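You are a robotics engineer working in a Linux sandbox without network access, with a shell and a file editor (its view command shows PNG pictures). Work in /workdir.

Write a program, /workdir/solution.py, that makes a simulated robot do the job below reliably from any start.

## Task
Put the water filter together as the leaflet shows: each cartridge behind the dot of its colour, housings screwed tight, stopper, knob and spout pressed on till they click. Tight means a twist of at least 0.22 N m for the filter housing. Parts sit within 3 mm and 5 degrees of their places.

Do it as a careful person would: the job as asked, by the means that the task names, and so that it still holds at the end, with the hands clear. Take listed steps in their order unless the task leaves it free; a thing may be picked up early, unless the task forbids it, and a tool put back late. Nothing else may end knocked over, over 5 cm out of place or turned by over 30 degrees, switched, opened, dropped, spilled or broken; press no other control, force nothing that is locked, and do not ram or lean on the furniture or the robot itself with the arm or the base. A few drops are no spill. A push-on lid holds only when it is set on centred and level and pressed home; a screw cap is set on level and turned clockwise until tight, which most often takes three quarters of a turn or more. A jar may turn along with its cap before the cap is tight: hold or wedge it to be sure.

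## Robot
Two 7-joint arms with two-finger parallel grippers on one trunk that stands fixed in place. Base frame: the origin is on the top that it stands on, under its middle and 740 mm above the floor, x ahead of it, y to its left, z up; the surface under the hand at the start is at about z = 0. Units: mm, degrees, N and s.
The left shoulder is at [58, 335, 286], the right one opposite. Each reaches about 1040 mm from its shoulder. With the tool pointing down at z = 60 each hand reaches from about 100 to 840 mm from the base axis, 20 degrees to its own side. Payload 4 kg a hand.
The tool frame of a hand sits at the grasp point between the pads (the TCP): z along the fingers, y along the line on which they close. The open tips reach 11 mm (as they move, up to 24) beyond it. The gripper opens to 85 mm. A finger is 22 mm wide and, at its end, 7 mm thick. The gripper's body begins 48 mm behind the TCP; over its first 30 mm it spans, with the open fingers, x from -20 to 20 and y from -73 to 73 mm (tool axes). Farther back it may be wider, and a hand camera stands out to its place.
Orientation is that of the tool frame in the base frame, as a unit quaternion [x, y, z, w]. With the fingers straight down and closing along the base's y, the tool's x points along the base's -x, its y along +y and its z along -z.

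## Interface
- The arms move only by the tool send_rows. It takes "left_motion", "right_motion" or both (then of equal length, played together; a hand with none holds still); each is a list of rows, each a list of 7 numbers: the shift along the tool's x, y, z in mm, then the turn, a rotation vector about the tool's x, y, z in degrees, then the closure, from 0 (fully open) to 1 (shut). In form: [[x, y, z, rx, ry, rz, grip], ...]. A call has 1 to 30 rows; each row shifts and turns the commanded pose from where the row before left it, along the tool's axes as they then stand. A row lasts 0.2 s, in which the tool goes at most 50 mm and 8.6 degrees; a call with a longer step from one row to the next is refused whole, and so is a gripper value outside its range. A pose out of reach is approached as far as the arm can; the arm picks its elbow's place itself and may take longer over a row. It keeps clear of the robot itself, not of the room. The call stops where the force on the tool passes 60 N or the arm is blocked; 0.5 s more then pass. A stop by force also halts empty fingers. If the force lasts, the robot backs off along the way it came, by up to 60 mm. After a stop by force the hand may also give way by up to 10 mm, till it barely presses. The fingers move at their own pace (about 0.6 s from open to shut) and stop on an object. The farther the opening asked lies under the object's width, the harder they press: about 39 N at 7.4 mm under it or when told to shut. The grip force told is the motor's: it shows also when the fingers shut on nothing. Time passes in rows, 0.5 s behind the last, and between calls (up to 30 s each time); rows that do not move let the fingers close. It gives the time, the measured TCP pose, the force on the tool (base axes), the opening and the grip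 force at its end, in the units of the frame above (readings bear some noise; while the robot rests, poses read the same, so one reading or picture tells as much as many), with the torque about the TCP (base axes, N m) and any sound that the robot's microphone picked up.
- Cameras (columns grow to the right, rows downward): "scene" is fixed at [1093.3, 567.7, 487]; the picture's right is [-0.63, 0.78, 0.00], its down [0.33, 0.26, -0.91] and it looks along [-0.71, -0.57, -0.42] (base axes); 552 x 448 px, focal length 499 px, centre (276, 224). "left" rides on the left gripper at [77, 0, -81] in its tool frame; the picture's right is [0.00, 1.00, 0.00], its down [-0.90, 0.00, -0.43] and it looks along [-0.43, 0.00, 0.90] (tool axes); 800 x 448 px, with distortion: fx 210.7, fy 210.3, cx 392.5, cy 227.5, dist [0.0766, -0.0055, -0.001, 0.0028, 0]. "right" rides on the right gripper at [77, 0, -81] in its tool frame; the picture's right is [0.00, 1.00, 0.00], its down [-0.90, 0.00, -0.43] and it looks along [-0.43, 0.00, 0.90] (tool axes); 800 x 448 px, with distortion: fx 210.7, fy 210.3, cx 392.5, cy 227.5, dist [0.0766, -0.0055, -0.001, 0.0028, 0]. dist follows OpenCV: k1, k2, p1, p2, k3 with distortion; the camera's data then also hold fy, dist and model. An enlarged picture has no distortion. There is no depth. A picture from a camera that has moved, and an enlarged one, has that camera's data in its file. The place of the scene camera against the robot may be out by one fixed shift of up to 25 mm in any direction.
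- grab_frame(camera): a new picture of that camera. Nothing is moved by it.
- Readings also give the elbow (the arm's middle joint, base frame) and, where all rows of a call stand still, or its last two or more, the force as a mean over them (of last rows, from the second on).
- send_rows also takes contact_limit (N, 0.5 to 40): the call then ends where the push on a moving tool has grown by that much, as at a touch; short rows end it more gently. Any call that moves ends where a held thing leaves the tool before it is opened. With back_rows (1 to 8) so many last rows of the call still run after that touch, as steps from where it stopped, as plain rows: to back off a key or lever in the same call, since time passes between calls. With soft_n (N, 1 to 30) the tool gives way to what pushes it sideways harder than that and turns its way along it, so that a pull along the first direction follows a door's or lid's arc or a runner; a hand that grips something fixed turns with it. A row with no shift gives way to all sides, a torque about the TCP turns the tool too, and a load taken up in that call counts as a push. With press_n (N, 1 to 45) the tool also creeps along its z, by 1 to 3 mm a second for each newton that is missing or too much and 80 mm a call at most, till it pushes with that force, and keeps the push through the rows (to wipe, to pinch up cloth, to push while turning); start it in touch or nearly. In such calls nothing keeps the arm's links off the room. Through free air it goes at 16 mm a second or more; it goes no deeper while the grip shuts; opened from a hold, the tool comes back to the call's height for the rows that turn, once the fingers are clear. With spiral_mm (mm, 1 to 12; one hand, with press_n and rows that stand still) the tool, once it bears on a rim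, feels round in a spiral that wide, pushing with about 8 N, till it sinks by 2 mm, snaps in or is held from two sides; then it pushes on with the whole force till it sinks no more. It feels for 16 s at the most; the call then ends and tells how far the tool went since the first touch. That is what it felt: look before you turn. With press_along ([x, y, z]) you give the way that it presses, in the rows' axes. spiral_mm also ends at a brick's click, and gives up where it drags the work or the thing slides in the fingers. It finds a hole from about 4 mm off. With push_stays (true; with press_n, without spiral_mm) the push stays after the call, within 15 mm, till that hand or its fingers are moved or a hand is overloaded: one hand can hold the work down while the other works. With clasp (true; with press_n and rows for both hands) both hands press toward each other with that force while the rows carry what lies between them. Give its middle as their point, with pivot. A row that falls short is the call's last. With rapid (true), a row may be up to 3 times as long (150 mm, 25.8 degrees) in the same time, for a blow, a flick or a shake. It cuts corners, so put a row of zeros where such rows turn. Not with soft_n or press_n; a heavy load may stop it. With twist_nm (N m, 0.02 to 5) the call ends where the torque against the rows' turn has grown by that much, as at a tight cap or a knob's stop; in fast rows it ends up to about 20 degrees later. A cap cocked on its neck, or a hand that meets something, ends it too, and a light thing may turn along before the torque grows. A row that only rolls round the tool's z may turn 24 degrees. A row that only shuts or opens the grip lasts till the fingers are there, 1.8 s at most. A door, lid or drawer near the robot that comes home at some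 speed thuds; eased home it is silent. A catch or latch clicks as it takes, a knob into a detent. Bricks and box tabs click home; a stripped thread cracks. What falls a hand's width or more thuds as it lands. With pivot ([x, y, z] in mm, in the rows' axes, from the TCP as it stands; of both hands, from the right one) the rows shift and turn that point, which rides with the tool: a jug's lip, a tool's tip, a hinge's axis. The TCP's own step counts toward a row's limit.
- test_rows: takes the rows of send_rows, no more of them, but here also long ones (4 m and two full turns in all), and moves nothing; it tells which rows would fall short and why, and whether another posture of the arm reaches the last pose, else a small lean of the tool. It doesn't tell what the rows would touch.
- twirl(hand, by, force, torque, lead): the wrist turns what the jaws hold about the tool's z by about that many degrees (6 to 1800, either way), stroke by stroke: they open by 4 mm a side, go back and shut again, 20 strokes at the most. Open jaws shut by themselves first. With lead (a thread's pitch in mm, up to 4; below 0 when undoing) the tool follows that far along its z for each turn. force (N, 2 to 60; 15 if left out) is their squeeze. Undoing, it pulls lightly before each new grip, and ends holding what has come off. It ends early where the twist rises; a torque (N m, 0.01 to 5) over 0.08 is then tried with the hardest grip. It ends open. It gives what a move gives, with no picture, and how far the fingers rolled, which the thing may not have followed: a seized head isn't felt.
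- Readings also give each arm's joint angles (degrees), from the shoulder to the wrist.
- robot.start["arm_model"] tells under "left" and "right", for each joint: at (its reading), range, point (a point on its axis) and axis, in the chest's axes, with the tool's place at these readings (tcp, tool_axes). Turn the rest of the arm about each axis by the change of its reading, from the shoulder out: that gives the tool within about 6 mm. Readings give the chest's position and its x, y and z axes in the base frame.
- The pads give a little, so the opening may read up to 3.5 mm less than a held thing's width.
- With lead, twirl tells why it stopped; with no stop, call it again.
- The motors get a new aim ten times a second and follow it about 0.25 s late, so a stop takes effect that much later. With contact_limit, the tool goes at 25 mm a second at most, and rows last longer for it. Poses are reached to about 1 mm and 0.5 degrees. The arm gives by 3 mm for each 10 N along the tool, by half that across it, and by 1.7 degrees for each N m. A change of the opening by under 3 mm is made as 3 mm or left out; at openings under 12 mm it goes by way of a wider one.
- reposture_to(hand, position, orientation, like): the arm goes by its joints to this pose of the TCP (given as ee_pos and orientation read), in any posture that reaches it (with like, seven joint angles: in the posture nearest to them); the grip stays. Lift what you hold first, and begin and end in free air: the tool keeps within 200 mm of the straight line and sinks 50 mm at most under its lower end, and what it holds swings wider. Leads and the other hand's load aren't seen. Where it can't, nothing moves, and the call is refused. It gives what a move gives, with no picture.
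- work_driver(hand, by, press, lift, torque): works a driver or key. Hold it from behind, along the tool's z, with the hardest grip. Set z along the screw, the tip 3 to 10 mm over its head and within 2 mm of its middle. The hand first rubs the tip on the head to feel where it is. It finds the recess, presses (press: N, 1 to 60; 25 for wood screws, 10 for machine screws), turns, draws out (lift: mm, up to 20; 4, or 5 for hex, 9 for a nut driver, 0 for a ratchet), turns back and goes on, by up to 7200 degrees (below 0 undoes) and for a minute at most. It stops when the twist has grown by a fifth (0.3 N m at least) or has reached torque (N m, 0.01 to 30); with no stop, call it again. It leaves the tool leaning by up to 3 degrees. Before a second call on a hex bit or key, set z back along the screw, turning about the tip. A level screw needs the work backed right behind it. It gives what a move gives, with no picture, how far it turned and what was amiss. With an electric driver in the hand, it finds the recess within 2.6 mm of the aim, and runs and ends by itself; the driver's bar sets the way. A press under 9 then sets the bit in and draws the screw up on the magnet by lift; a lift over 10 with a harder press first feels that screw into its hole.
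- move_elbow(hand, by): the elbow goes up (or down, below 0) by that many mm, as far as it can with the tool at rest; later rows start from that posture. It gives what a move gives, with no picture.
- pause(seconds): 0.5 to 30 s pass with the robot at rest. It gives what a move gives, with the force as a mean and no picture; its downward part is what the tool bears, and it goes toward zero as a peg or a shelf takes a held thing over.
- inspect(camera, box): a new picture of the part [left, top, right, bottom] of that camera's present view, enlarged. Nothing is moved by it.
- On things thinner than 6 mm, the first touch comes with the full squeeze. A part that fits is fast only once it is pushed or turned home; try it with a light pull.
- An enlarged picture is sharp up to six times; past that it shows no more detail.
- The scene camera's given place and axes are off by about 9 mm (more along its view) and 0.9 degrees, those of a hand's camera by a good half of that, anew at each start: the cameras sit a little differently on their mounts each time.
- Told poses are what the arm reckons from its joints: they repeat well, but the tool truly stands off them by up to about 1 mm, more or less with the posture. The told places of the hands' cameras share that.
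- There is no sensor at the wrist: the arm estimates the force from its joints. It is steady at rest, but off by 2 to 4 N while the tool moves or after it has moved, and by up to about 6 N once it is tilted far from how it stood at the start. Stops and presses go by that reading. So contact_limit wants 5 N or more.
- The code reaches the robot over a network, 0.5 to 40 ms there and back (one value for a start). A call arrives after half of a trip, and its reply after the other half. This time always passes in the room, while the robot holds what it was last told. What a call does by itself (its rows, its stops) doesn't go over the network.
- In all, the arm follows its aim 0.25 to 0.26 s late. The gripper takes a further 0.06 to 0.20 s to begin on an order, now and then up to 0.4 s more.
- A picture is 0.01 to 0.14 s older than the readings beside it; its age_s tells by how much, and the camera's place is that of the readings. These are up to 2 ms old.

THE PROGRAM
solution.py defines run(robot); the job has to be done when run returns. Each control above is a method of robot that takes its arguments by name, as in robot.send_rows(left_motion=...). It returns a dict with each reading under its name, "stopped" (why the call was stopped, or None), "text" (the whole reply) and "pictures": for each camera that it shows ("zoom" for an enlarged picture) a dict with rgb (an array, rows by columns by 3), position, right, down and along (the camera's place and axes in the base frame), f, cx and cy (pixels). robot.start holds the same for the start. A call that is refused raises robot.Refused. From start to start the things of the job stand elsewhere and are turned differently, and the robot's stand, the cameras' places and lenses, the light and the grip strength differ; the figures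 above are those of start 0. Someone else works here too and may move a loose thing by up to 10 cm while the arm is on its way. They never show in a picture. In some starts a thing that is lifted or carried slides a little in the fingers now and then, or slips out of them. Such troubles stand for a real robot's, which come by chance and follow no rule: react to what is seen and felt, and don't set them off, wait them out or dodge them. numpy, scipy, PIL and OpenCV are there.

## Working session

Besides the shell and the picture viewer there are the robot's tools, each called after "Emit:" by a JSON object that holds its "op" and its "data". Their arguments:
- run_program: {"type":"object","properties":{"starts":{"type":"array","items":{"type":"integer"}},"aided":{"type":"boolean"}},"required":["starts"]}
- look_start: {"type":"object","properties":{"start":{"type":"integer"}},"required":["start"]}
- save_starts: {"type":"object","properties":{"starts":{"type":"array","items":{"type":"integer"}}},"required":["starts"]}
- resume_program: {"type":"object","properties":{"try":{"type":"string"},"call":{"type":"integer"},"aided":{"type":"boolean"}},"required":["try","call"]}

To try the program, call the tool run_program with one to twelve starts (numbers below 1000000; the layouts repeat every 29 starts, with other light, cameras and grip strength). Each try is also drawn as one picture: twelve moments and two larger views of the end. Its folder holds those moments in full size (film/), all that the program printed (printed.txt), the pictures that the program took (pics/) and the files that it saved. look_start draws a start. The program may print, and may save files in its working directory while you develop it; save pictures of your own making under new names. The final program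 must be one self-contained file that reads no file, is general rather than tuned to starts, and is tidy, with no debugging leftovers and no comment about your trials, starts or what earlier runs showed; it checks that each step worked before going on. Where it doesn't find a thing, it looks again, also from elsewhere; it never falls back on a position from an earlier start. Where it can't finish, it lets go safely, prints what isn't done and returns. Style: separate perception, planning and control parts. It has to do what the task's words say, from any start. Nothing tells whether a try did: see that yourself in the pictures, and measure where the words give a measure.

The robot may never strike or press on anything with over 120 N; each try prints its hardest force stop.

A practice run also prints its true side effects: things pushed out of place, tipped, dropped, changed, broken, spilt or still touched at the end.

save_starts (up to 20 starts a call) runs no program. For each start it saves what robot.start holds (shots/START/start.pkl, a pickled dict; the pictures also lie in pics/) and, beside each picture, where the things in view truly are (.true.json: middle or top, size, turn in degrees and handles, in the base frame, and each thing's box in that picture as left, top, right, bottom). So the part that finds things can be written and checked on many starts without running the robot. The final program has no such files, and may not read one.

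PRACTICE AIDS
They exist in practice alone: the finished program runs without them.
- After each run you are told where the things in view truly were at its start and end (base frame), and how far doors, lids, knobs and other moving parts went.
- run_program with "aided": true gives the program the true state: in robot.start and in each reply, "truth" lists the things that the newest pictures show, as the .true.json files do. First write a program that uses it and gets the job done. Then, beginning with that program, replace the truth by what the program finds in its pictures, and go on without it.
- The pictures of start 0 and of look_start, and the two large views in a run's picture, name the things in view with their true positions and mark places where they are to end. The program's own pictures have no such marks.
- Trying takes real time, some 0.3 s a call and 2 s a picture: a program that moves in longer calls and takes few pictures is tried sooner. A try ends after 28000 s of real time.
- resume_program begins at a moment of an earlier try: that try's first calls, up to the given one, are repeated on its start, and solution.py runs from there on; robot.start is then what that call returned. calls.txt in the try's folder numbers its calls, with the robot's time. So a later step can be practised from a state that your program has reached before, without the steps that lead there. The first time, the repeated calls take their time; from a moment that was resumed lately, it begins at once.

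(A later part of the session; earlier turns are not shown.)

```bash
cd /workdir && cat dev/log.py dev/mock.py dev/mm.sh dev/ed.py dev/sum.py dev/lib.py dev/t22.py dev/showfit.py
```

```text
# ---- development logging (never part of the final file) ----
import time as _time, pickle as _pickle, traceback as _tb, builtins as _bi
np.set_printoptions(precision=1,suppress=True,linewidth=200)
_LOG=open('log.txt','w');_T0=_time.process_time();_ST={'n':0,'pic':0,'truth':[],'depth':0,'fit':0}
def log(*a): _bi.print(*a,file=_LOG,flush=True)
def print(*a): log('PRINT',*a);_bi.print(*[str(x)[:150] for x in a])
_NAMES={'tap knob':KNOB,'drain stopper':STOPPER,'sealing ring':RING,'filter housing':HOUSING,'filter spout':SPOUT,'small block':BLOCK,'ribbed board':BOARD,'filter leaflet':LEAFLET,**{c+' cartridge':k for c,k in CARTRIDGES.items()}}
class _Spy:
    def __init__(s,robot): s._r=robot;s.start=robot.start;s.Refused=robot.Refused
    def __getattr__(s,name):
        def call(**a):
            _ST['n']+=1
            try: r=getattr(s._r,name)(**a)
            except s.Refused as e: log('   REFUSED',name,str(e)[:200]);raise
            if name in('inspect','grab_frame'):
                _ST['truth']=r.get('truth',[]);return r
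            _ST['r']={k:v for k,v in r.items() if k.startswith(('left_','right_'))}
            h=a.get('hand') or ('left' if 'left_motion' in a else 'right')
            extra={k[:70]:v for k,v in r.items() if k not in('pictures','text','truth','time','stopped') and not k.startswith(('left_','right_','chest','stopped in','stops so')) and 'joints allow' not in k}
            opts={k:v for k,v in a.items() if k not in('hand','left_motion','right_motion','position','orientation','like','press_along')}
            log(f"    #{_ST['n']} {r['time']:.0f}s {name[:4]} {h[0]} {r[h+'_ee_pos']} F{r[h+'_contact_force']} w{r[h+'_gripper_width']}",opts or '',(r['stopped'] or '').replace('the force on the tool changed by as much as was asked','TOUCH').split('; the commanded')[0][:200],str(extra)[:300] if extra else '',
                np.round(a['like']).astype(int).tolist() if 'like' in a else '',('dq %.0f'%np.abs(np.array(r[h+'_joint angles'])-a['like']).max()) if 'like' in a and np.abs(np.array(r[h+'_joint angles'])-a['like']).max()>4 else '')
            return r
        return call
def keep(name,view,**more):
    png=cv2.imencode('.png',view.rgb[...,::-1].clip(0,255).astype(np.uint8))[1];mask=cv2.imencode('.png',(view.free>.5).astype(np.uint8))[1]
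    _pickle.dump(dict(png=png,mask=mask,pose=(view.pose.p,view.pose.R),focal=view.focal,centre=view.centre,dist=view.dist,readings=_ST.get('r'),**more),open(name+'.pkl','wb'))
def _centre(kind,pose):
    if kind is LEAFLET: return pose.apply([0,96.5,133])
    h=kind.hull;return pose.apply((h.min(0)+h.max(0))/2)
def _err(kind,pose):
    T=[t for t in _ST['truth'] if _NAMES.get(t['name']) is kind]
    if not T: return ''
    t=min(T,key=lambda t:np.linalg.norm(_centre(kind,pose)-t['centre']))
    return f"err{_centre(kind,pose)-t['centre']} tilt {angle_between(pose.z,EZ):.0f}/{t['tilt']}"+(f" yaw {heading(pose.R[:,0]):.0f}/{t['yaw']}" if kind is SPOUT else '')
_fit=fit_closely
def fit_closely(kind,views,prior,spread,axes,hiders=()):
    pose,q=_fit(kind,views,prior,spread,axes,hiders)
    if True:
        _ST['fit']+=1;n=f"fit{_ST['fit']:03d}"
        log(f"   {n} {kind.name} v{len(views)} q{q:.2f} d{(pose.apply(kind.middle)-prior.apply(kind.middle))@axes} r{rotvec(pose.R@prior.R.T)@axes}",_err(kind,pose))
        keep(n,views[-1],kind=kind.name,prior=(prior.p,prior.R),result=(pose.p,pose.R),spread=spread,axes=axes,q=q,truth=_ST['truth'])
    return pose,q
def _trace(cls,name,show=lambda r:''):
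    f=getattr(cls,name)
    def g(s,*a,**k):
        t=_time.process_time();log(' '*_ST['depth']+'>',name,*[x.name if isinstance(x,(Seat,Kind)) else x.kind.name if isinstance(x,Thing) else x for x in a if isinstance(x,(Seat,Thing,str,Kind))]);_ST['depth']+=1
        try: r=f(s,*a,**k)
        finally: _ST['depth']-=1
        if show(r) or _time.process_time()-t>4: log(' '*_ST['depth']+'<',name,show(r),'cpu %.0f'%(_time.process_time()-t))
        return r
    setattr(cls,name,g)
def _showplan(r):
    if not r: return 'none'
    h,p,t=r;return f"{h} cost {p.cost:.0f} gripcost {p.grip.cost:.0f} z{p.grip.pose.z.round(2).tolist()} open {p.grip.opening} in{p.approach} lift{p.lift} q{p.posture.round()} to {t and t[0].p}"
for _n in('advance','tighten','regrip','take','carry','lower','let_go','put_away','seek','audit','screw_tight','calibrate','look_everywhere','back_off'): _trace(Assembler,_n)
for _n in('sits_home','press_from_above','press_home','lift','get_to_know'): _trace(Assembler,_n,str)
_trace(Assembler,'plan',_showplan)
_find=Scene.find
def _find2(s,kind,views,area,least=LIKELY):
    t=_time.process_time();miss=[x for x in s.of_kind(kind) if not x.pose];r=_find(s,kind,views,area,least)
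    if miss: log('   find',kind.name,[(round(float(x.quality),2),_centre(kind,x.pose).round().tolist(),round(angle_between(x.pose.z,EZ))) if x.pose else None for x in miss],'cpu %.0f'%(_time.process_time()-t))
    if miss and s.views is not views:
        _ST['pic']+=1
        for i,v in enumerate(views): keep(f"seek{_ST['pic']}_{i}",v,kind=kind.name,area=area,truth=_ST['truth'],things=[(x.kind.name,(x.pose.p,x.pose.R) if x.pose and x not in miss else None) for x in s.things])
    return r
Scene.find=_find2
_gtk=Assembler.get_to_know
def _gtk2(s):
    r=_gtk(s);b=s.scene.base
    log('base',b.p,heading(b.R[:,0]),{h:c.errors.round(2).tolist() for h,c in s.rig.calibrations.items()})
    for i,v in enumerate(s.scene.views): keep(f'wide{i}',v)
    _pickle.dump(dict(base=(b.p,b.R),things=[(x.kind.name,(x.pose.p,x.pose.R) if x.pose else None) for x in s.scene.things],joints=s.rig.joints(),hand=s.hand,start={k:v for k,v in s.rig.robot.start.items() if k!='pictures'}),open('world.pkl','wb'))
    if SURVEY_ONLY: raise Trouble('survey only')
    return r
Assembler.get_to_know=_gtk2
_adj=adjust
def adjust(*a):
    r=_adj(*a);log('   marks',r[2],r[0].p);return r
_run=run
def run(robot):
    try: _run(_Spy(robot))
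    except Exception as e: log(_tb.format_exc());_bi.print('CRASH',repr(e)[:200])
    finally: log('END cpu %.0f'%(_time.process_time()-_T0))
SURVEY_ONLY=False
# state dumps at each step, and resuming from them
_KS=list(dict.fromkeys(KIT));_GS=[g for k in GRIPS.values() for g in k]
def _dump(s):
    th=s.scene.things;P=lambda p:p and (p.p,p.R)
    _pickle.dump(dict(things=[(P(t.pose),t.mounted) for t in th],seats=[(x.name,x.part and th.index(x.part),x.attempts) for st in s.steps for x in st],base=P(s.scene.base),hand=s.hand,closure=s.rig.closure,
        cal={h:(c.errors,c.gains) for h,c in s.rig.calibrations.items()},last={th.index(t):p for t,p in s.last_seen.items()},start=_ST.setdefault('start',None) or _ST.update(start=dict(s.rig.robot.start)) or _ST['start'] if not _ST.get('dumped') else None),open(f"state{_ST['n']}.pkl",'wb'));_ST['dumped']=1
_adv=Assembler.advance
def _adv2(s,seat): log('STATE',_ST['n']);_dump(s);return _adv(s,seat)
Assembler.advance=_adv2
def _loadv(f):
    d=_pickle.load(open(f,'rb'));return View(cv2.imdecode(d['png'],1)[...,::-1].astype(np.float32),Pose(*d['pose']),d['focal'],d['centre'],d['dist'],cv2.imdecode(d['mask'],0).astype(np.float32))
def restore(robot,run_dir,call=None):
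    import glob,os,re
    d='/workdir/runs/'+run_dir;now=robot.start;spy=_Spy(robot);W=_pickle.load(open(d+'/world.pkl','rb'))
    S=[_pickle.load(open(f,'rb')) for f in glob.glob(d+'/state*.pkl')]
    spy.start=next((x['start'] for x in S if x['start']),None) or {**_pickle.load(open(f"/workdir/shots/{d.split('start')[1]}/start.pkl",'rb')),**W['start']}
    A=Assembler(spy);A.rig.state={**spy.start,**now};A.scene=sc=Scene(Pose(*W['base']));sc.views=[_loadv(f) for f in glob.glob(d+'/wide*.pkl')]
    if call is None:
        for t,(n,p) in zip(sc.things,W['things']): t.pose=p and Pose(*p)
        for h,e in eval(re.search(r'\nbase .*?(\{.*\})',open(d+'/log.txt').read()).group(1)).items(): A.rig.calibrations[h].errors=np.array(e)
        A.steps=leaflet_steps(sc.base,list(CARTRIDGES));A.rig.closure={h:1-A.rig.width(h)/85 for h in HANDS};return A
    s=_pickle.load(open(f'{d}/state{call}.pkl','rb'));A.hand=s['hand'];A.rig.closure=s['closure'];_ST['n']=call
    for t,(p,m) in zip(sc.things,s['things']): t.pose,t.mounted=p and Pose(*p),m
    for h,(e,g) in s['cal'].items(): A.rig.calibrations[h].errors,A.rig.calibrations[h].gains=e,g
    A.steps=leaflet_steps(sc.base,[n.split()[0] for n,_,_ in s['seats'][5:8]]);A.last_seen={sc.things[i]:p for i,p in s['last'].items()}
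    for x,(n,p,a) in zip(sum(A.steps,[]),s['seats']): x.part,x.attempts=p and sc.things[p],max(a-1,0)
    return A
def go_on(run_dir,call,until=None):
    """run the job on from a dumped state; stop once the named seat is filled"""
    def run(robot):
        try:
            A=restore(robot,run_dir,call)
            if until: A.steps=A.steps[:1+next(i for i,st in enumerate(A.steps) if any(until in x.name for x in st))];A.audit=lambda:None
            for stage in (A.fill_seats,A.leave):
                try: stage()
                except Trouble as t: print('Stopped:',t)
            print('open:',[x.name for x in A.open_seats()])
        except Exception as e: log(_tb.format_exc());_bi.print('CRASH',repr(e)[:200])
        finally: log('END cpu %.0f'%(_time.process_time()-_T0))
    return run
"""kinematic stand-in: python3 dev/mock.py <trouble level> <seed...>   (layout = seed % 29)"""
import os;os.environ['OMP_NUM_THREADS']=os.environ['OPENBLAS_NUM_THREADS']='1'
import sys,time,traceback;sys.path.insert(0,'/workdir/dev')
from lib import *
import sol,layouts
cv2.setNumThreads(1)
VERB=os.environ.get('V')
class Refused(Exception): pass
def base_of(L,st):
    f=f'dev/o/base{L}.pkl'
    if not os.path.exists(f):
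        r=type('R',(),dict(start=st))();b=find_base(list(Rig(r).lenses.values()));pickle.dump((b.p,b.R),open(f,'wb'))
    b=Pose(*pickle.load(open(f,'rb')));yaw=round(heading(b.R[:,0])/45)*45
    c=min([(500,-35),(450,-35),(550,-35),(378,117),(335,100),(335,0),(335,-100)],key=lambda c:np.hypot(*(b.p[:2]-c)))
    return flat_pose(*(c if np.hypot(*(b.p[:2]-c))<22 else b.p[:2]),yaw)
class Mock:
    Refused=Refused
    def __init__(s,seed,level):
        L=seed%29;s.rng=np.random.default_rng(seed);s.level=level;s.start=st=pickle.load(open(f'shots/{L}/start.pkl','rb'));s.base=base_of(L,st);s.notes=[]
        chest=Pose(st['chest position'],np.array(st['chest axes']).T);s.arms={h:Arm(st['arm_model'][h],chest) for h in HANDS}
        s.q={h:np.array(st[h+'_joint angles']) for h in HANDS};s.w={h:85. for h in HANDS};s.held=None;s.T=[];s.t=0;s.n=0;s.left=dict(move=level,slip=level);s.seats=sum(leaflet_steps(s.base,list(CARTRIDGES)),[])
        for t in sorted(layouts.things(L),key=lambda t:t['tilt']>20):
            k=KN[t['name']];c=np.array(t['centre'])
            if t['tilt']<20 or k is LEAFLET:
                P=Pose(np.zeros(3),turn(EZ,t['yaw']));P=P.shifted(c-truth_centre(k,P));P.p[2]=HOLDERS[k][1] if k in HOLDERS and t['foot_top_z'][0]>5 else 0;s.T.append(Thing(k,P))
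            elif seed<58:
                R=fallen(k)[0].R if k is HOUSING else pickle.load(open('dev/o/sp45.pkl' if t['tilt']<97 else 'dev/o/sp41.pkl','rb'))[1]
                P=resting(k,turn(EZ,t['yaw']-heading(R[:,2 if k is HOUSING else 0]))@R);s.T.append(Thing(k,P.shifted((c-truth_centre(k,P))*[1,1,0])))
            else: s.T.append(x:=Thing(k));s.scatter(x,c,3,fallen(k)[:-1] if k is not SPOUT else fallen(k)[::6]+fallen(k)[1::6],False)
        for k in dict.fromkeys(KIT):
            for _ in range(KIT.count(k)-sum(t.kind is k for t in s.T)):
                s.T.append(x:=Thing(k));s.notes.append('invented '+k.name)
                if k is BOARD: R=[t.pose for t in s.T if t.kind is RING];x.pose=Pose(np.mean([r.p for r in R],0)*[1,1,0],R[0].R)
                else: s.scatter(x,s.base.apply([-250,-100,0]),200,standing(k),False)
    def solids(s,without=None): return [x for t in s.T if t.pose and t is not without and not (s.held and t is s.held[1]) for x in t.solids]
    def scatter(s,t,c,reach,rests,deck=True):
        for i in range(3000):
            a,r=s.rng.random(2);P=Pose(c*[1,1,0]+turn(EZ,360*a)[0]*(reach+i/25)*r**.5)@rests[s.rng.integers(len(rests))];l=s.base.local(P.apply(t.kind.middle))
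            if deck and abs(l[0])<150 and abs(l[1])<55: P=P.raised(DECK)
            pts=P.apply(t.kind.skin if t.kind in LEVELS else t.kind.hull)
            if clearance(room_solids(s.base)[1:]+s.solids(t),pts,0.)>-.6 and -300<l[1]<170 and np.linalg.norm(P.p[:2])>100: t.pose=P;return
    def tool(s,h): return s.arms[h].pose(s.q[h])
    def reply(s,stopped=None,**k):
        s.n+=1;r=dict(stopped=stopped,**k)
        for h in HANDS: T=s.tool(h);r.update({h+'_ee_pos':T.p,h+'_orientation':Rotation.from_matrix(T.R).as_quat(),h+'_joint angles':s.q[h].copy(),h+'_gripper_width':s.w[h],h+'_contact_force':np.zeros(3)})
        if s.held: s.held[1].pose=s.tool(s.held[0])@s.held[2]
        return r
    def check(s,h,Q,what):
        P=Planner(s.arms,s.q,h,room_solids(s.base)+s.solids());sp=hand_spheres(s.w[h]);_,_,p,R=s.arms[h].forward(Q)
        if s.held and what=='swing': sp=laden(s.held[1].kind,s.held[2],s.w[h])
        a=clearance(P.solids,p[:,None]+sp[:,:3]@R.transpose(0,2,1),sp[:,3]).min();b=P.link_clearance(Q).min()+10
        if a<(3 if what=='swing' else -1.5) or b<(0 if s.n else -6): s.notes.append(f'HIT#{s.n} {what} hand {a:.0f} link {b:.0f}')
    def reposture_to(s,hand,position,orientation,like):
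        Q=np.linspace(s.q[hand],like,25);s.check(hand,Q,'swing');s.t+=np.abs(Q[-1]-Q[0]).max()/25+1
        if s.held and s.left['slip'] and s.rng.random()<.07:
            s.left['slip']-=1;_,t,H=s.held;s.held=None;s.w[hand]=0;at=s.arms[hand].pose(Q[s.rng.integers(25)]).p
            s.scatter(t,at,70,fallen(t.kind) or standing(t.kind));s.notes.append(f'slip {t.kind.name} {s.base.local(t.middle).round()}')
        s.q[hand]=np.array(like)
        if not s.held and s.left['move'] and s.ready and s.rng.random()<.08:
            C=[t for t in s.T if t.kind in LEVELS and t.kind not in HOLDERS and not s.seat(t)]
            if C: s.left['move']-=1;t=min(C,key=lambda t:np.linalg.norm(t.middle-s.tool(hand).p));s.scatter(t,t.middle,100,[resting(t.kind,t.pose.R)],False);s.notes.append(f'move {t.kind.name} {s.base.local(t.middle).round()}')
        return s.reply()
    ready=False
    def seat(s,t,P=None):
        P=P or t.pose
        return next((x for x in s.seats if x.kind is t.kind and np.hypot(*(P.apply(t.kind.middle)-x.home.apply(t.kind.middle))[:2])<(3 if t.kind is not SPOUT else 99) and abs(P.z[2])>.99 and np.hypot(*(P.p-x.home.p)[:2])<3),None)
    def blocked(s,h,T,down):
        if s.held:
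            t=s.held[1];P=T@s.held[2];x=s.seat(t,P)
            if t.mounted: return not down
            return down and P.apply(t.kind.hull)[:,2].min()<(x.loose.p[2]-.7 if x else -.3)
        tip=T.apply(EZ*fingertip(s.w[h]))
        return down and any(t.kind is RING and np.hypot(*(tip-t.middle)[:2])<30 and tip[2]<t.middle[2]-2 or s.w[h]<3 and s.seat(t) and np.hypot(*(tip-t.middle)[:2])<5 and tip[2]<t.pose.apply(t.kind.hull)[:,2].max() for t in s.T)
    def send_rows(s,left_motion=None,right_motion=None,**o):
        h='left' if left_motion else 'right';rows=np.array(left_motion or right_motion);assert len(rows)<=30 and np.linalg.norm(rows[:,:3],axis=1).max()<=50
        T=s.tool(h);Q=[s.q[h]];s.t+=.5+.25*len(rows);w=85*(1-rows[-1,6]);stopped=None
        if 'press_n' in o:
            for t in s.T:
                x=s.seat(t)
                if x and t.kind in(KNOB,STOPPER,SPOUT) and not t.mounted and np.hypot(*(T.p-t.pose.p)[:2])<5 and o['press_n']>20: t.mounted=True;return s.reply(heard='snap')
            return s.reply()
        for r in rows:
            N=T@Pose(r[:3],from_rotvec(r[3:6]))
            if r[:3].any() and 'contact_limit' in o and s.blocked(h,N,N.p[2]<T.p[2]): stopped='the force on the tool changed by as much as was asked';break
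            q,e=s.arms[h].settle(Q[-1][None],N.p,N.R,6)
            if e[0]>2 or s.arms[h].margin(q[0])<0: stopped='out of reach';s.notes.append(f'REACH#{s.n}');break
            T=N;Q.append(q[0])
        s.q[h]=Q[-1]
        if rows[:,:6].any(): s.check(h,np.array(Q),'rows')
        if s.held and s.held[0]==h:
            if w>s.w[h]+1: s.release(h);s.w[h]=w
        else:
            for t in s.T:
                if t.kind in LEVELS and w<s.w[h]-3:
                    y=np.arange(-s.w[h]/2,s.w[h]/2,.25);m=(clearance(t.solids,T.apply([[[x,v,z] for x in(-8,0,8) for z in(fingertip(s.w[h]/2)-1,14,5)] for v in y]),0.)<0)
                    if m.any() and np.ptp(y[m])>w: w=np.ptp(y[m]);s.held=(h,t,T.inv()@t.pose);break
            s.w[h]=w
        return s.reply(stopped)
    def release(s,h):
        t=s.held[1];t.pose=s.tool(h)@s.held[2];s.held=None;x=s.seat(t)
        if x: t.pose=t.pose.raised(x.home.p[2]-t.pose.apply(t.kind.hull)[:,2].min())
        if x and t.kind is SPOUT and t.pose.gap(x.home)[1]>5 and t.mounted: s.notes.append('spout askew')
    def twirl(s,hand,**k):
        s.held[1].mounted=True;s.release(hand);s.w[hand]+=8;s.t+=40;return s.reply('the twist at the wrist rose to the torque asked for')
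def near(kind,true,prior):
    P=min(lookalikes(kind,true),key=lambda P:P.gap(prior)[1]) if kind in LEVELS else true
    return P@flat_pose(0,0,heading(P.R.T@prior.R[:,0])) if kind.round else P
KS=list(dict.fromkeys(KIT))
class PK(pickle.Pickler):
    def persistent_id(s,o): return KS.index(o) if isinstance(o,Kind) else None
class UP(pickle.Unpickler):
    def persistent_load(s,i): return KS[i]
def state(name):
    import __main__;__main__.Mock=Mock
    A=UP(open(f'dev/o/st{name}.pkl','rb')).load();install(A.rig.robot);return A
def install(M):
    def match(kind,p,reach): return next((t for t in M.T if t.kind is kind and np.linalg.norm(t.middle-p)<reach),None)
    def find(s,kind,views,area,least=0):
        for x in s.of_kind(kind):
            for t in M.T:
                l=s.base.local(t.middle)[:2]
                if not x.pose and t.kind is kind and (kind is LEAFLET or (area[0]<l).all() and (l<area[1]).all()) and not any(o.pose and np.linalg.norm(o.middle-t.middle)<8 for o in s.of_kind(kind)): x.pose=t.pose;x.quality=.7
        return all(x.pose for x in s.of_kind(kind))
    def review(s,views,without=None):
        moved=False
        for x in s.things:
            if x.pose and x is not without and not x.mounted and any(np.hypot(*(v.p-x.middle)[:2])<200 for v in views) and not match(x.kind,x.middle,6):
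                b=x.pose;x.pose=None;find(s,x.kind,views,s.around(b.p,119));moved|=x.pose is not None;x.pose=x.pose or b
        return moved
    def study(s,thing,views=()):
        t=match(thing.kind,thing.middle,10)
        if t: thing.pose=near(t.kind,t.pose,thing.pose).shifted(M.rng.normal(0,.25,3));return 1
    def calibrate(s):
        s.scene.base=M.base
        for h in HANDS:
            s.use(h);n=len(s.look_about()[0]) if os.environ.get('CAL') else 6
            if n<6: M.notes.append(f'views {h} {n}')
        M.ready=True;return []
    Scene.find=find;Scene.review=review;Scene.is_bare=lambda *a:True;Scout.study=study;Scout.calibrate=calibrate;Scout.find_base=lambda s:M.base
    Scout.sits_home=lambda s,thing,seat,*a:bool(match(thing.kind,seat.home.apply(thing.kind.middle),3.5));Fitter.study_hold=lambda s,*a,**k:None
    Rig.wide_shot=Rig.close_shot=Rig.wide_view=lambda s,h,*a:M.tool(h);sol.read_dots=lambda *a:list(CARTRIDGES)
_plan=Assembler.plan
def plan(s,thing,*a,**k):
    t=time.process_time();r=_plan(s,thing,*a,**k);t=time.process_time()-t
    if VERB and (t>float(VERB) or not r or r[1].cost>20): print('  plan',thing.kind.name,thing.middle.round(),thing.pose.z.round(1),'->',r and f'{r[0]} cost {r[1].cost:.0f} grip {r[1].grip.pose.p.round()} {r[1].grip.pose.z.round(1)} q{r[1].posture.round()} to {r[2] and r[2][0].p.round()} {r[2] and r[2][0].z.round(1)}','cpu %.0f'%t)
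    if not r and thing.kind.name==os.environ.get('SP') and thing.pose.z[2]>float(os.environ.get('Z',-2)): PK(open(f'dev/o/stsp.pkl','wb')).dump(s);raise SystemExit
    return r
Assembler.plan=plan
_init=Assembler.__init__
def trial(seed,level):
    M=Mock(seed,level);A=[];Assembler.__init__=lambda s,r:(_init(s,r),A.append(s))[0]
    def note(*a):
        text=' '.join(map(str,a))[:110]
        if ' no ' in text and text not in M.notes: PK(open(f'dev/o/st{seed}_{sum(" no " in n for n in set(M.notes))}.pkl','wb')).dump(A[0])
        M.notes.append(text)
    sol.print=note
    install(M)
    t=time.process_time()
    try: sol.run(M)
    except Exception: M.notes.append('CRASH '+' / '.join(f'{f.name}:{f.lineno}' for f in traceback.extract_tb(sys.exc_info()[2])[-5:])+repr(sys.exc_info()[1])[:150])
    ok=M.notes[-1].startswith('The filter is put')
    N=[n for i,n in enumerate(M.notes) if n not in M.notes[:i] and not n.startswith(('The filter is put','Not done','Stopped: gave'))]
    print(seed,'OK' if ok else 'FAIL',f'{M.t:.0f}s n{M.n} cpu{time.process_time()-t:.0f}','; '.join(N)[:900],flush=True);return M
if __name__=='__main__':
    for seed in sys.argv[2:]: trial(int(seed),int(sys.argv[1]))
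# usage: sh dev/mm.sh level seeds...
cd /workdir; l=$1; shift; echo "$@" | tr ' ' '\n' | xargs -P2 -n1 timeout 400 python3 dev/mock.py $l 2>&1 | sort -n | cut -c1-${W:-420}
import glob
def _f(p): return glob.glob(f'/workdir/src/{p}*.py')[0] if not '/' in p else p
def sub(p,a,b):
    p=_f(p);s=open(p).read(); assert s.count(a)==1,(p,s.count(a),a[:80]); open(p,'w').write(s.replace(a,b))
def cut(p,a,z,b):
    """replace from a up to (not including) z; z None = end"""
    p=_f(p);s=open(p).read(); assert s.count(a)==1,(p,s.count(a),a[:80]);i=s.index(a);j=len(s) if z is None else s.index(z,i+1); open(p,'w').write(s[:i]+b+s[j:])
import sys,re,numpy as np
for d in sys.argv[1:]:
    L=open(d+'/log.txt').read().split('\n');print('==',d,L[-2][:80]);cur=''
    for l in L:
        s=l.strip()
        if s.startswith('> advance'): cur=s[10:]
        show=False
        if s.startswith(('PRINT','REFUSED','> seek','> put_away','> regrip','Traceback','> look_every')) or s.endswith('Error') or 'False cpu' in s: show=True
        if s.startswith('#'):
            F=np.array(eval(re.search(r'F(\[.*?\])',s).group(1)))
            if 'press_n' not in s and 'twir' not in s and np.abs(F).max()>11: show=True
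            if 'spiral' in s or "'press_n': 10" in s or ' dq ' in s and int(s.split(' dq ')[1])>12: show=True
            if 'heard' in s and 'snap' not in s: show=True
            if 'stopped' in s and 'TOUCH' not in s and 'torque asked' not in s: show=True
        m=re.search(r'q(\d\.\d+) d.*err\[(.*?)\]',s)
        if m and (float(m.group(1))<.42 or np.abs(np.array(m.group(2).split(),float)*[1,1,.6]).max()>1.5): show=True
        m=re.search(r'cpu (\d+)$',s)
        if m and s.startswith('< plan') and (int(m.group(1))>15 or 'none' in s): show=True
        if show: print('  ',cur[:9],'|',re.sub(r' +',' ',s)[:170])
import glob,pickle,sys,numpy as np,cv2
_src=''.join(open(f).read() for f in sorted(glob.glob('/workdir/src/[0-9]*.py')))
import types,linecache
_m=types.ModuleType('sol');sys.modules['sol']=_m
open('/workdir/dev/_sol.py','w').write(_src)
exec(compile(_src,'/workdir/dev/_sol.py','exec'),_m.__dict__)
globals().update({k:v for k,v in _m.__dict__.items() if not k.startswith('__')})
from mont import mont
np.set_printoptions(precision=2,suppress=True,linewidth=170)
def loadv(f):
    d=pickle.load(open(f if f.endswith('.pkl') else f+'.pkl','rb'))
    v=View(cv2.imdecode(d['png'],1)[...,::-1].astype(np.float32),Pose(*d['pose']),d['focal'],d['centre'],d['dist'],cv2.imdecode(d['mask'],0).astype(np.float32))
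    v.d={k:x for k,x in d.items() if k not in('rgb','png','mask')}
    return v
def draw(v,kind,pose,im=None,col=(0,255,0),hiders=()):
    im=bgr(v.rgb) if im is None else im
    p,t=outline(kind,pose,v.pose.p,200);P=pose.apply(p);P=P[unhidden(P,v.pose.p,hiders)]
    for q in v.project(P): cv2.circle(im,(int(round(q[0]*8)),int(round(q[1]*8))),6,col,-1,cv2.LINE_AA,3)
    return im
KN={'tap knob':KNOB,'drain stopper':STOPPER,'sealing ring':RING,'filter housing':HOUSING,'filter spout':SPOUT,'small block':BLOCK,'ribbed board':BOARD,'filter leaflet':LEAFLET,**{c+' cartridge':k for c,k in CARTRIDGES.items()}}
def truth_centre(kind,pose):
    if kind is LEAFLET: return pose.apply([0,96.5,133])
    h=kind.hull;return pose.apply((h.min(0)+h.max(0))/2)
def bgr(a,g=.8): return (255*(np.clip(a,0,255)/255.)**g)[...,::-1].astype(np.uint8).copy()
def sideplan(v,pose,xr,zr,res,step=10):
    """plane through the axis of pose facing the camera, with grid"""
    z=pose.z;x=unit(np.cross(z,v.pose.p-pose.p));return gridplan(v,Pose(pose.p,np.c_[x,z,np.cross(x,z)]),xr,zr,res,step)
def gridplan(v,F,xr,zr,res,step=10):
    c=F@Pose([np.mean(xr),np.mean(zr),0]);im=bgr(v.plan(c,((xr[1]-xr[0])/2,(zr[1]-zr[0])/2),res,v.rgb))[::-1].copy()
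    for a in range(int(np.ceil(xr[0]/step))*step,xr[1],step):
        for b in range(int(np.ceil(zr[0]/step))*step,zr[1],step):
            cv2.circle(im,(int(round((a-xr[0])/res)),int(round((zr[1]-b)/res))),1,(0,0,255) if a==0 or b==0 else (0,255,0),-1)
    return im
import sys;sys.path.insert(0,'dev')
from dbg import *
def world(d):
    W=pickle.load(open(d+'/world.pkl','rb'));L=int(d.split('start')[1])%29
    st=pickle.load(open(f'shots/{L}/start.pkl','rb'));st.update(W['start']);A=Assembler(type('R',(),dict(start=st))())
    A.scene=S=Scene(Pose(*W['base']));A.hand=W['hand']
    for h in HANDS: A.rig.state[h+'_joint angles']=W['joints'][h]
    for t,(n,p) in zip(S.things,W['things']): t.pose=p and Pose(*p)
    S.views=[loadv(f) for f in sorted(glob.glob(d+'/wide*.pkl'))];A.steps=leaflet_steps(S.base,list(CARTRIDGES));return A
if __name__=='__main__':
    A=world('runs/019_start103');S=A.scene;t=S.of_kind(SPOUT)[0];b=S.of_kind(BLOCK)[0];print(t.pose.p,t.pose.R,b.pose.local(t.pose.apply([[0,0,z] for z in(0,14,32,62,85,120)])))
    v=best_views(S.views,t.middle)[:2];ims=[]
    for x in v:
        im=draw(x,SPOUT,t.pose);draw(x,BLOCK,b.pose,im,(0,0,255));c=x.project(t.middle).astype(int);ims.append(cv2.resize(np.pad(im,((80,80),(80,80),(0,0)))[c[1]+20:c[1]+140,c[0]+20:c[0]+140],None,fx=3.5,fy=3.5))
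    cv2.imwrite('dev/o/m.png',np.hstack(ims))
    P=A.planner('left',t)
    R=[(P.hand_clearance([t.pose@g.pose],hand_spheres(g.opening))[0],P.hand_clearance([t.pose@g.pose],hand_spheres(g.width))[0],(t.pose@g.pose).z[2],g.width,g.opening,g.pose.p[2]) for g in GRIPS[SPOUT] if (t.pose@g.pose).z[2]<-.5]
    print(np.array(sorted(R,key=lambda r:-min(r[:2]))[:8]))
import sys;sys.path.insert(0,'dev')
from lib import *
K={k.name:k for k in KIT}
ims=[]
for a in sys.argv[1:]:
    r,n=a.split(':');v=loadv(f'runs/{r}/fit{int(n):03d}');k=K[v.d['kind']]
    im=draw(v,k,Pose(*v.d['prior']),col=(0,0,255));draw(v,k,Pose(*v.d['result']),im)
    im[v.free<.5]=im[v.free<.5]*.6+np.array([40,0,40])
    s=420/max(im.shape[:2]);ims.append(cv2.copyMakeBorder(x:=cv2.resize(im,None,fx=s,fy=s,interpolation=cv2.INTER_AREA),0,420-x.shape[0],0,4,0))
rows=[np.hstack(ims[i:i+4]) for i in range(0,len(ims),4)];w=max(r.shape[1] for r in rows)
cv2.imwrite('dev/o/m.png',np.vstack([np.pad(r,((0,0),(0,w-r.shape[1]),(0,0))) for r in rows]))
```

```bash
cd /workdir && ls runs/020_start88 runs/020_start91 runs/021_start88 runs/023_start88 | head -150; cat runs/020_start88/printed.txt | head -40; cat runs/020_start91/printed.txt | head -40
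```

```text
runs/020_start88:
calls.txt
film
film.png
fit001.pkl
fit002.pkl
fit003.pkl
fit004.pkl
fit005.pkl
fit006.pkl
fit007.pkl
fit008.pkl
fit009.pkl
fit010.pkl
fit011.pkl
fit012.pkl
fit013.pkl
fit014.pkl
fit015.pkl
fit016.pkl
fit017.pkl
fit018.pkl
fit019.pkl
fit020.pkl
fit021.pkl
fit022.pkl
fit023.pkl
fit024.pkl
fit025.pkl
fit026.pkl
fit027.pkl
fit028.pkl
log.txt
pics
printed.txt
seek10_0.pkl
seek10_1.pkl
seek11_0.pkl
seek11_1.pkl
seek11_2.pkl
seek11_3.pkl
seek11_4.pkl
seek11_5.pkl
seek11_6.pkl
seek12_0.pkl
seek12_1.pkl
seek13_0.pkl
seek13_1.pkl
seek13_2.pkl
seek13_3.pkl
seek13_4.pkl
seek13_5.pkl
seek13_6.pkl
seek14_0.pkl
seek14_1.pkl
seek15_0.pkl
seek15_1.pkl
seek15_2.pkl
seek15_3.pkl
seek15_4.pkl
seek15_5.pkl
seek15_6.pkl
seek16_0.pkl
seek16_1.pkl
seek17_0.pkl
seek17_1.pkl
seek17_2.pkl
seek17_3.pkl
seek17_4.pkl
seek17_5.pkl
seek17_6.pkl
seek1_0.pkl
seek1_1.pkl
seek2_0.pkl
seek2_1.pkl
seek3_0.pkl
seek3_1.pkl
seek3_2.pkl
seek3_3.pkl
seek3_4.pkl
seek3_5.pkl
seek3_6.pkl
seek4_0.pkl
seek4_1.pkl
seek5_0.pkl
seek5_1.pkl
seek5_2.pkl
seek5_3.pkl
seek5_4.pkl
seek5_5.pkl
seek5_6.pkl
seek6_0.pkl
seek6_1.pkl
seek7_0.pkl
seek7_1.pkl
seek7_2.pkl
seek7_3.pkl
seek7_4.pkl
seek7_5.pkl
seek7_6.pkl
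seek8_0.pkl
seek8_1.pkl
seek9_0.pkl
seek9_1.pkl
seek9_2.pkl
seek9_3.pkl
seek9_4.pkl
seek9_5.pkl
seek9_6.pkl
solution.py
wide0.pkl
wide1.pkl
wide2.pkl
wide3.pkl
wide4.pkl
wide5.pkl
wide6.pkl
wide7.pkl
world.pkl

runs/020_start91:
calls.txt
film
film.png
fit001.pkl
fit002.pkl
fit003.pkl
fit004.pkl
fit005.pkl
fit006.pkl
fit007.pkl
fit008.pkl
fit009.pkl
fit010.pkl
fit011.pkl
fit012.pkl
fit013.pkl
fit014.pkl
fit015.pkl
fit016.pkl
fit017.pkl
fit018.pkl
fit019.pkl
fit020.pkl
fit021.pkl
fit022.pkl
fit023.pkl
fit024.pkl
fit025.pkl
fit026.pkl
ring behind the orange dot: the ring slipped out of the fingers
ring behind the orange dot: the ring slipped out of the fingers
ring behind the orange dot: a ring is nowhere to be seen
ring behind the orange dot: a ring is nowhere to be seen
ring behind the orange dot: a ring is nowhere to be seen
ring behind the orange dot: a ring is nowhere to be seen
ring behind the orange dot: a ring is nowhere to be seen
ring behind the orange dot: a ring is nowhere to be seen
ring behind the orange dot: a ring is nowhere to be seen
ring behind the orange dot: a ring is nowhere to be seen
Stopped: gave up on the ring behind the orange dot
Not done: ring behind the orange dot, white cartridge, black cartridge, orange cartridge, housing behind the white dot, housing behind the black dot, 
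ring behind the orange dot: the ring slipped out of the fingers
ring behind the orange dot: the ring is a little off where it was
ring behind the orange dot: the ring is not between the fingers as it should be
ring behind the orange dot: a ring is nowhere to be seen
ring behind the orange dot: a ring is nowhere to be seen
ring behind the orange dot: a ring is nowhere to be seen
ring behind the orange dot: a ring is nowhere to be seen
ring behind the orange dot: a ring is nowhere to be seen
ring behind the orange dot: the ring is a little off where it was
ring behind the orange dot: the ring is not between the fingers as it should be
Stopped: gave up on the ring behind the orange dot
Not done: ring behind the orange dot, white cartridge, black cartridge, orange cartridge, housing behind the white dot, housing behind the black dot, 
```

```bash
cd /workdir && grep -n "slipped" -B28 -A22 runs/020_start88/log.txt | cut -c1-210 | head -130
```

```text
232-    #178 284s send l [519.5, -28.0, 81.0] F[-1.7, -1.4, 0.2] w16.7     
233-    #179 285s send l [519.0, -25.9, 138.1] F[-1.4, -2.1, -0.7] w16.7     
234- > sits_home ring ring behind the black dot
235-   fit022 ring v1 q0.84 d[-0.2  1.  -0.3] r[ 0.1 -0.1 -0. ] err[ 0.6 -0.9 -0.1] tilt 0/0
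236- < sits_home True cpu 0
237-< advance  cpu 5
238-> advance ring behind the orange dot
239- > plan ring
240- < plan left cost 10 gripcost 0 z[0.0, 0.0, -1.0] open 24 in[-0. -0. 70.] lift[ 0.  0. 40.] q[ 22.  71.  31.  20. -29.  91.  93.] to [435.8 -51.   44.7] cpu 2
241- > take ring
242-    #181 288s send l [518.7, -26.0, 137.6] F[-1.4, -1.9, -0.4] w23.9     
243-    #182 291s repo l [738.9, 116.0, 114.9] F[-2.6, -1.5, 0.2] w23.6    [22, 71, 31, 20, -29, 91, 93] 
244-    #183 292s send l [738.8, 115.8, 114.9] F[-2.6, -1.5, 0.1] w23.6     
245-   fit023 ring v1 q0.78 d[-5.1  4.5  0.1] r[ 0. -0.  0.] err[ 0.7 -0.5  0.3] tilt 0/0
246-    #186 293s send l [733.6, 119.7, 115.9] F[-0.6, -0.7, -0.4] w23.6     
247-    #187 296s send l [733.9, 119.7, 70.2] F[-2.4, 0.4, -0.5] w23.6 {'contact_limit': 8.0}    
248-    #188 298s send l [733.2, 119.6, 54.5] F[-1.8, -2.2, 0.4] w23.6 {'contact_limit': 8.0}    
249-    #189 299s send l [733.7, 120.9, 44.3] F[-1.1, -0.6, 0.0] w23.6 {'contact_limit': 8.0}    
250-   fit024 ring v1 q0.68 d[-0.3  0.  -0.1] r[ 0. -0.  0.] err[ 0.4 -0.4  0.2] tilt 0/0
251-   fit025 ring v2 q0.73 d[ 0.2 -0.   0.1] r[ 0.  0. -0.] err[ 0.5 -0.4  0.2] tilt 0/0
252-    #191 300s send l [734.0, 119.4, 46.4] F[-1.4, -0.9, 0.2] w23.6 {'contact_limit': 8.0}    
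253-    #192 302s send l [733.5, 120.0, 41.2] F[-3.0, -0.6, 2.4] w23.6 {'contact_limit': 6}    
254-    #193 303s send l [733.1, 120.2, 41.3] F[-0.3, -0.1, 2.4] w23.9     
255-    #194 304s send l [733.0, 120.1, 41.7] F[-1.8, -1.6, 3.6] w8.0     
256-    #195 305s send l [733.0, 120.1, 41.7] F[-1.8, -1.6, 3.6] w8.0     
257- > lift
258-    #196 308s send l [732.8, 120.6, 53.8] F[-1.0, -0.5, -0.2] w8.0 {'contact_limit': 8.0}    
259-    #197 309s send l [733.6, 120.4, 82.3] F[-1.8, -0.6, 0.1] w0.0  stopped in row 2 (left hand): the held thing left the tool   
260:PRINT ring behind the orange dot: the ring slipped out of the fingers
261-> put_away
262- > back_off
263-> advance ring behind the orange dot
264- > seek ring
265-    #198 312s repo l [666.9, 97.4, 224.5] F[-0.8, -0.9, 0.3] w0.0    [24, 53, 10, 38, -8, 89, 142] 
266-    #199 313s send l [666.8, 97.3, 224.5] F[-0.8, -0.8, 0.1] w85.1     
267-    #201 319s repo l [724.4, 126.5, 234.7] F[-1.9, -0.2, 0.3] w85.1    [22, 44, 20, 59, -27, 63, 40] 
268-    #202 320s send l [724.5, 126.7, 234.6] F[-2.0, -0.2, 0.3] w85.1     
269-   find ring [(0.7, [750.0, 116.0, 19.0], 0)] cpu 1
270- > plan ring
271- < plan left cost 7 gripcost 0 z[0.0, 0.0, -1.0] open 24 in[ 0. -0. 70.] lift[ 0.  0. 40.] q[ 19.  67.  16.  28. -15.  86. -57.] to [435.8 -51.   44.7] cpu 2
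272- > take ring
273-    #204 325s send l [724.5, 126.6, 234.6] F[-1.9, -0.2, 0.3] w23.9     
274-    #205 330s repo l [732.1, 134.5, 114.9] F[-1.6, -1.1, 0.6] w23.9    [19, 67, 16, 28, -15, 86, -57] 
275-    #206 331s send l [732.2, 134.3, 115.2] F[-1.6, -1.2, 0.9] w23.9     
276-   fit026 ring v1 q0.76 d[-0.3 -0.8  0. ] r[-0.  0.  0.] err[ 0.7 -0.6  0.2] tilt 0/0
277-    #209 332s send l [732.4, 132.7, 114.8] F[-1.2, 0.0, -0.5] w23.9     
278-    #210 335s send l [732.2, 132.6, 68.9] F[-1.6, -2.3, -0.8] w23.9 {'contact_limit': 8.0}    
279-    #211 336s send l [732.1, 133.7, 54.5] F[-0.8, -1.1, 1.3] w23.9 {'contact_limit': 8.0}    
280-    #212 338s send l [732.7, 133.4, 45.5] F[-0.9, -1.1, -0.3] w23.9 {'contact_limit': 8.0}    
281-   fit027 ring v1 q0.67 d[ 0.5 -0.4 -0. ] r[ 0.  0. -0.] err[ 1.2 -1.   0.2] tilt 0/0
282-   fit028 ring v2 q0.67 d[-0.2  0.3  0. ] r[ 0.  0. -0.] err[ 1.  -0.7  0.2] tilt 0/0
283-    #214 340s send l [732.5, 132.3, 41.0] F[-2.8, -2.1, 3.3] w23.9 {'contact_limit': 6}    
284-    #215 341s send l [732.5, 132.3, 41.0] F[-2.9, -2.2, 3.3] w23.9     
285-    #216 342s send l [732.7, 132.6, 41.3] F[-1.6, -2.3, 2.5] w7.6     
286-    #217 343s send l [732.4, 132.8, 41.5] F[-1.3, -1.7, 2.3] w7.6     
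287- > lift
288-    #218 345s send l [732.2, 132.5, 54.6] F[-0.5, -1.9, 0.5] w7.6 {'contact_limit': 8.0}    
289-    #219 346s send l [732.3, 133.4, 81.6] F[-1.7, 0.1, 0.1] w7.6     
290- < lift True cpu 0
291- > carry
292-    #220 349s repo l [633.4, 39.2, 97.9] F[-2.7, -3.2, 0.2] w0.0  stopped (left hand): the held thing left the tool {'stopped (left hand)': 'the held thing left the tool; the commanded pose is now the measu
293:PRINT ring behind the orange dot: the ring slipped out of the fingers
294-> put_away
295- > back_off
296-> advance ring behind the orange dot
297- > seek ring
298-    #221 352s repo l [621.7, 108.1, 224.1] F[-1.3, -1.4, 0.9] w0.0    [30, 45, 20, 56, -14, 81, -113] 
299-    #222 354s send l [621.8, 108.3, 224.2] F[-1.4, -1.3, 0.5] w85.1     
300-    #224 365s repo l [597.4, -20.3, 224.5] F[-0.9, -1.1, -0.7] w85.1    [39, 51, 18, 42, -14, 88, 93] 
301-    #225 366s send l [597.4, -20.3, 224.5] F[-0.8, -1.2, -0.7] w85.1     
302-   find ring [None] cpu 0
303-  > look_everywhere
304-    #227 371s repo l [698.4, -34.2, 205.5] F[-1.7, 0.0, -0.2] w85.1    [33, 57, 0, 35, 8, 76, 146] 
305-    #228 371s send l [698.3, -34.2, 206.0] F[-1.7, 0.0, -0.1] w85.1     
306-    #230 373s repo l [630.2, 140.6, 234.0] F[-2.0, -0.6, -0.6] w85.1    [18, 44, 0, 55, 0, 81, 142] 
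307-    #231 374s send l [630.7, 139.6, 233.4] F[-2.5, -1.1, 0.4] w85.1     
308-    #233 377s repo l [426.8, -35.0, 233.4] F[-1.6, -2.1, -0.3] w85.1    [39, 32, -10, 77, 6, 71, 131] 
309-    #234 377s send l [426.8, -35.0, 233.4] F[-1.6, -2.0, -0.3] w85.1     
310-    #236 380s repo l [310.9, 139.8, 233.4] F[-1.2, -1.3, 0.4] w85.1    [37, 6, 0, 115, 0, 59, 123] 
311-    #237 382s send l [310.3, 138.8, 233.4] F[-0.7, -2.0, 0.5] w85.1     
312-    #239 384s repo l [113.4, 42.0, 233.7] F[-2.0, -0.2, -1.1] w85.1    [57, 4, -24, 117, 2, 59, 139] 
313-    #240 385s send l [114.2, 41.6, 233.7] F[-2.2, -0.8, -0.1] w85.1     
314-   find ring [None] cpu 1
315-PRINT ring behind the orange dot: a ring is nowhere to be seen
```

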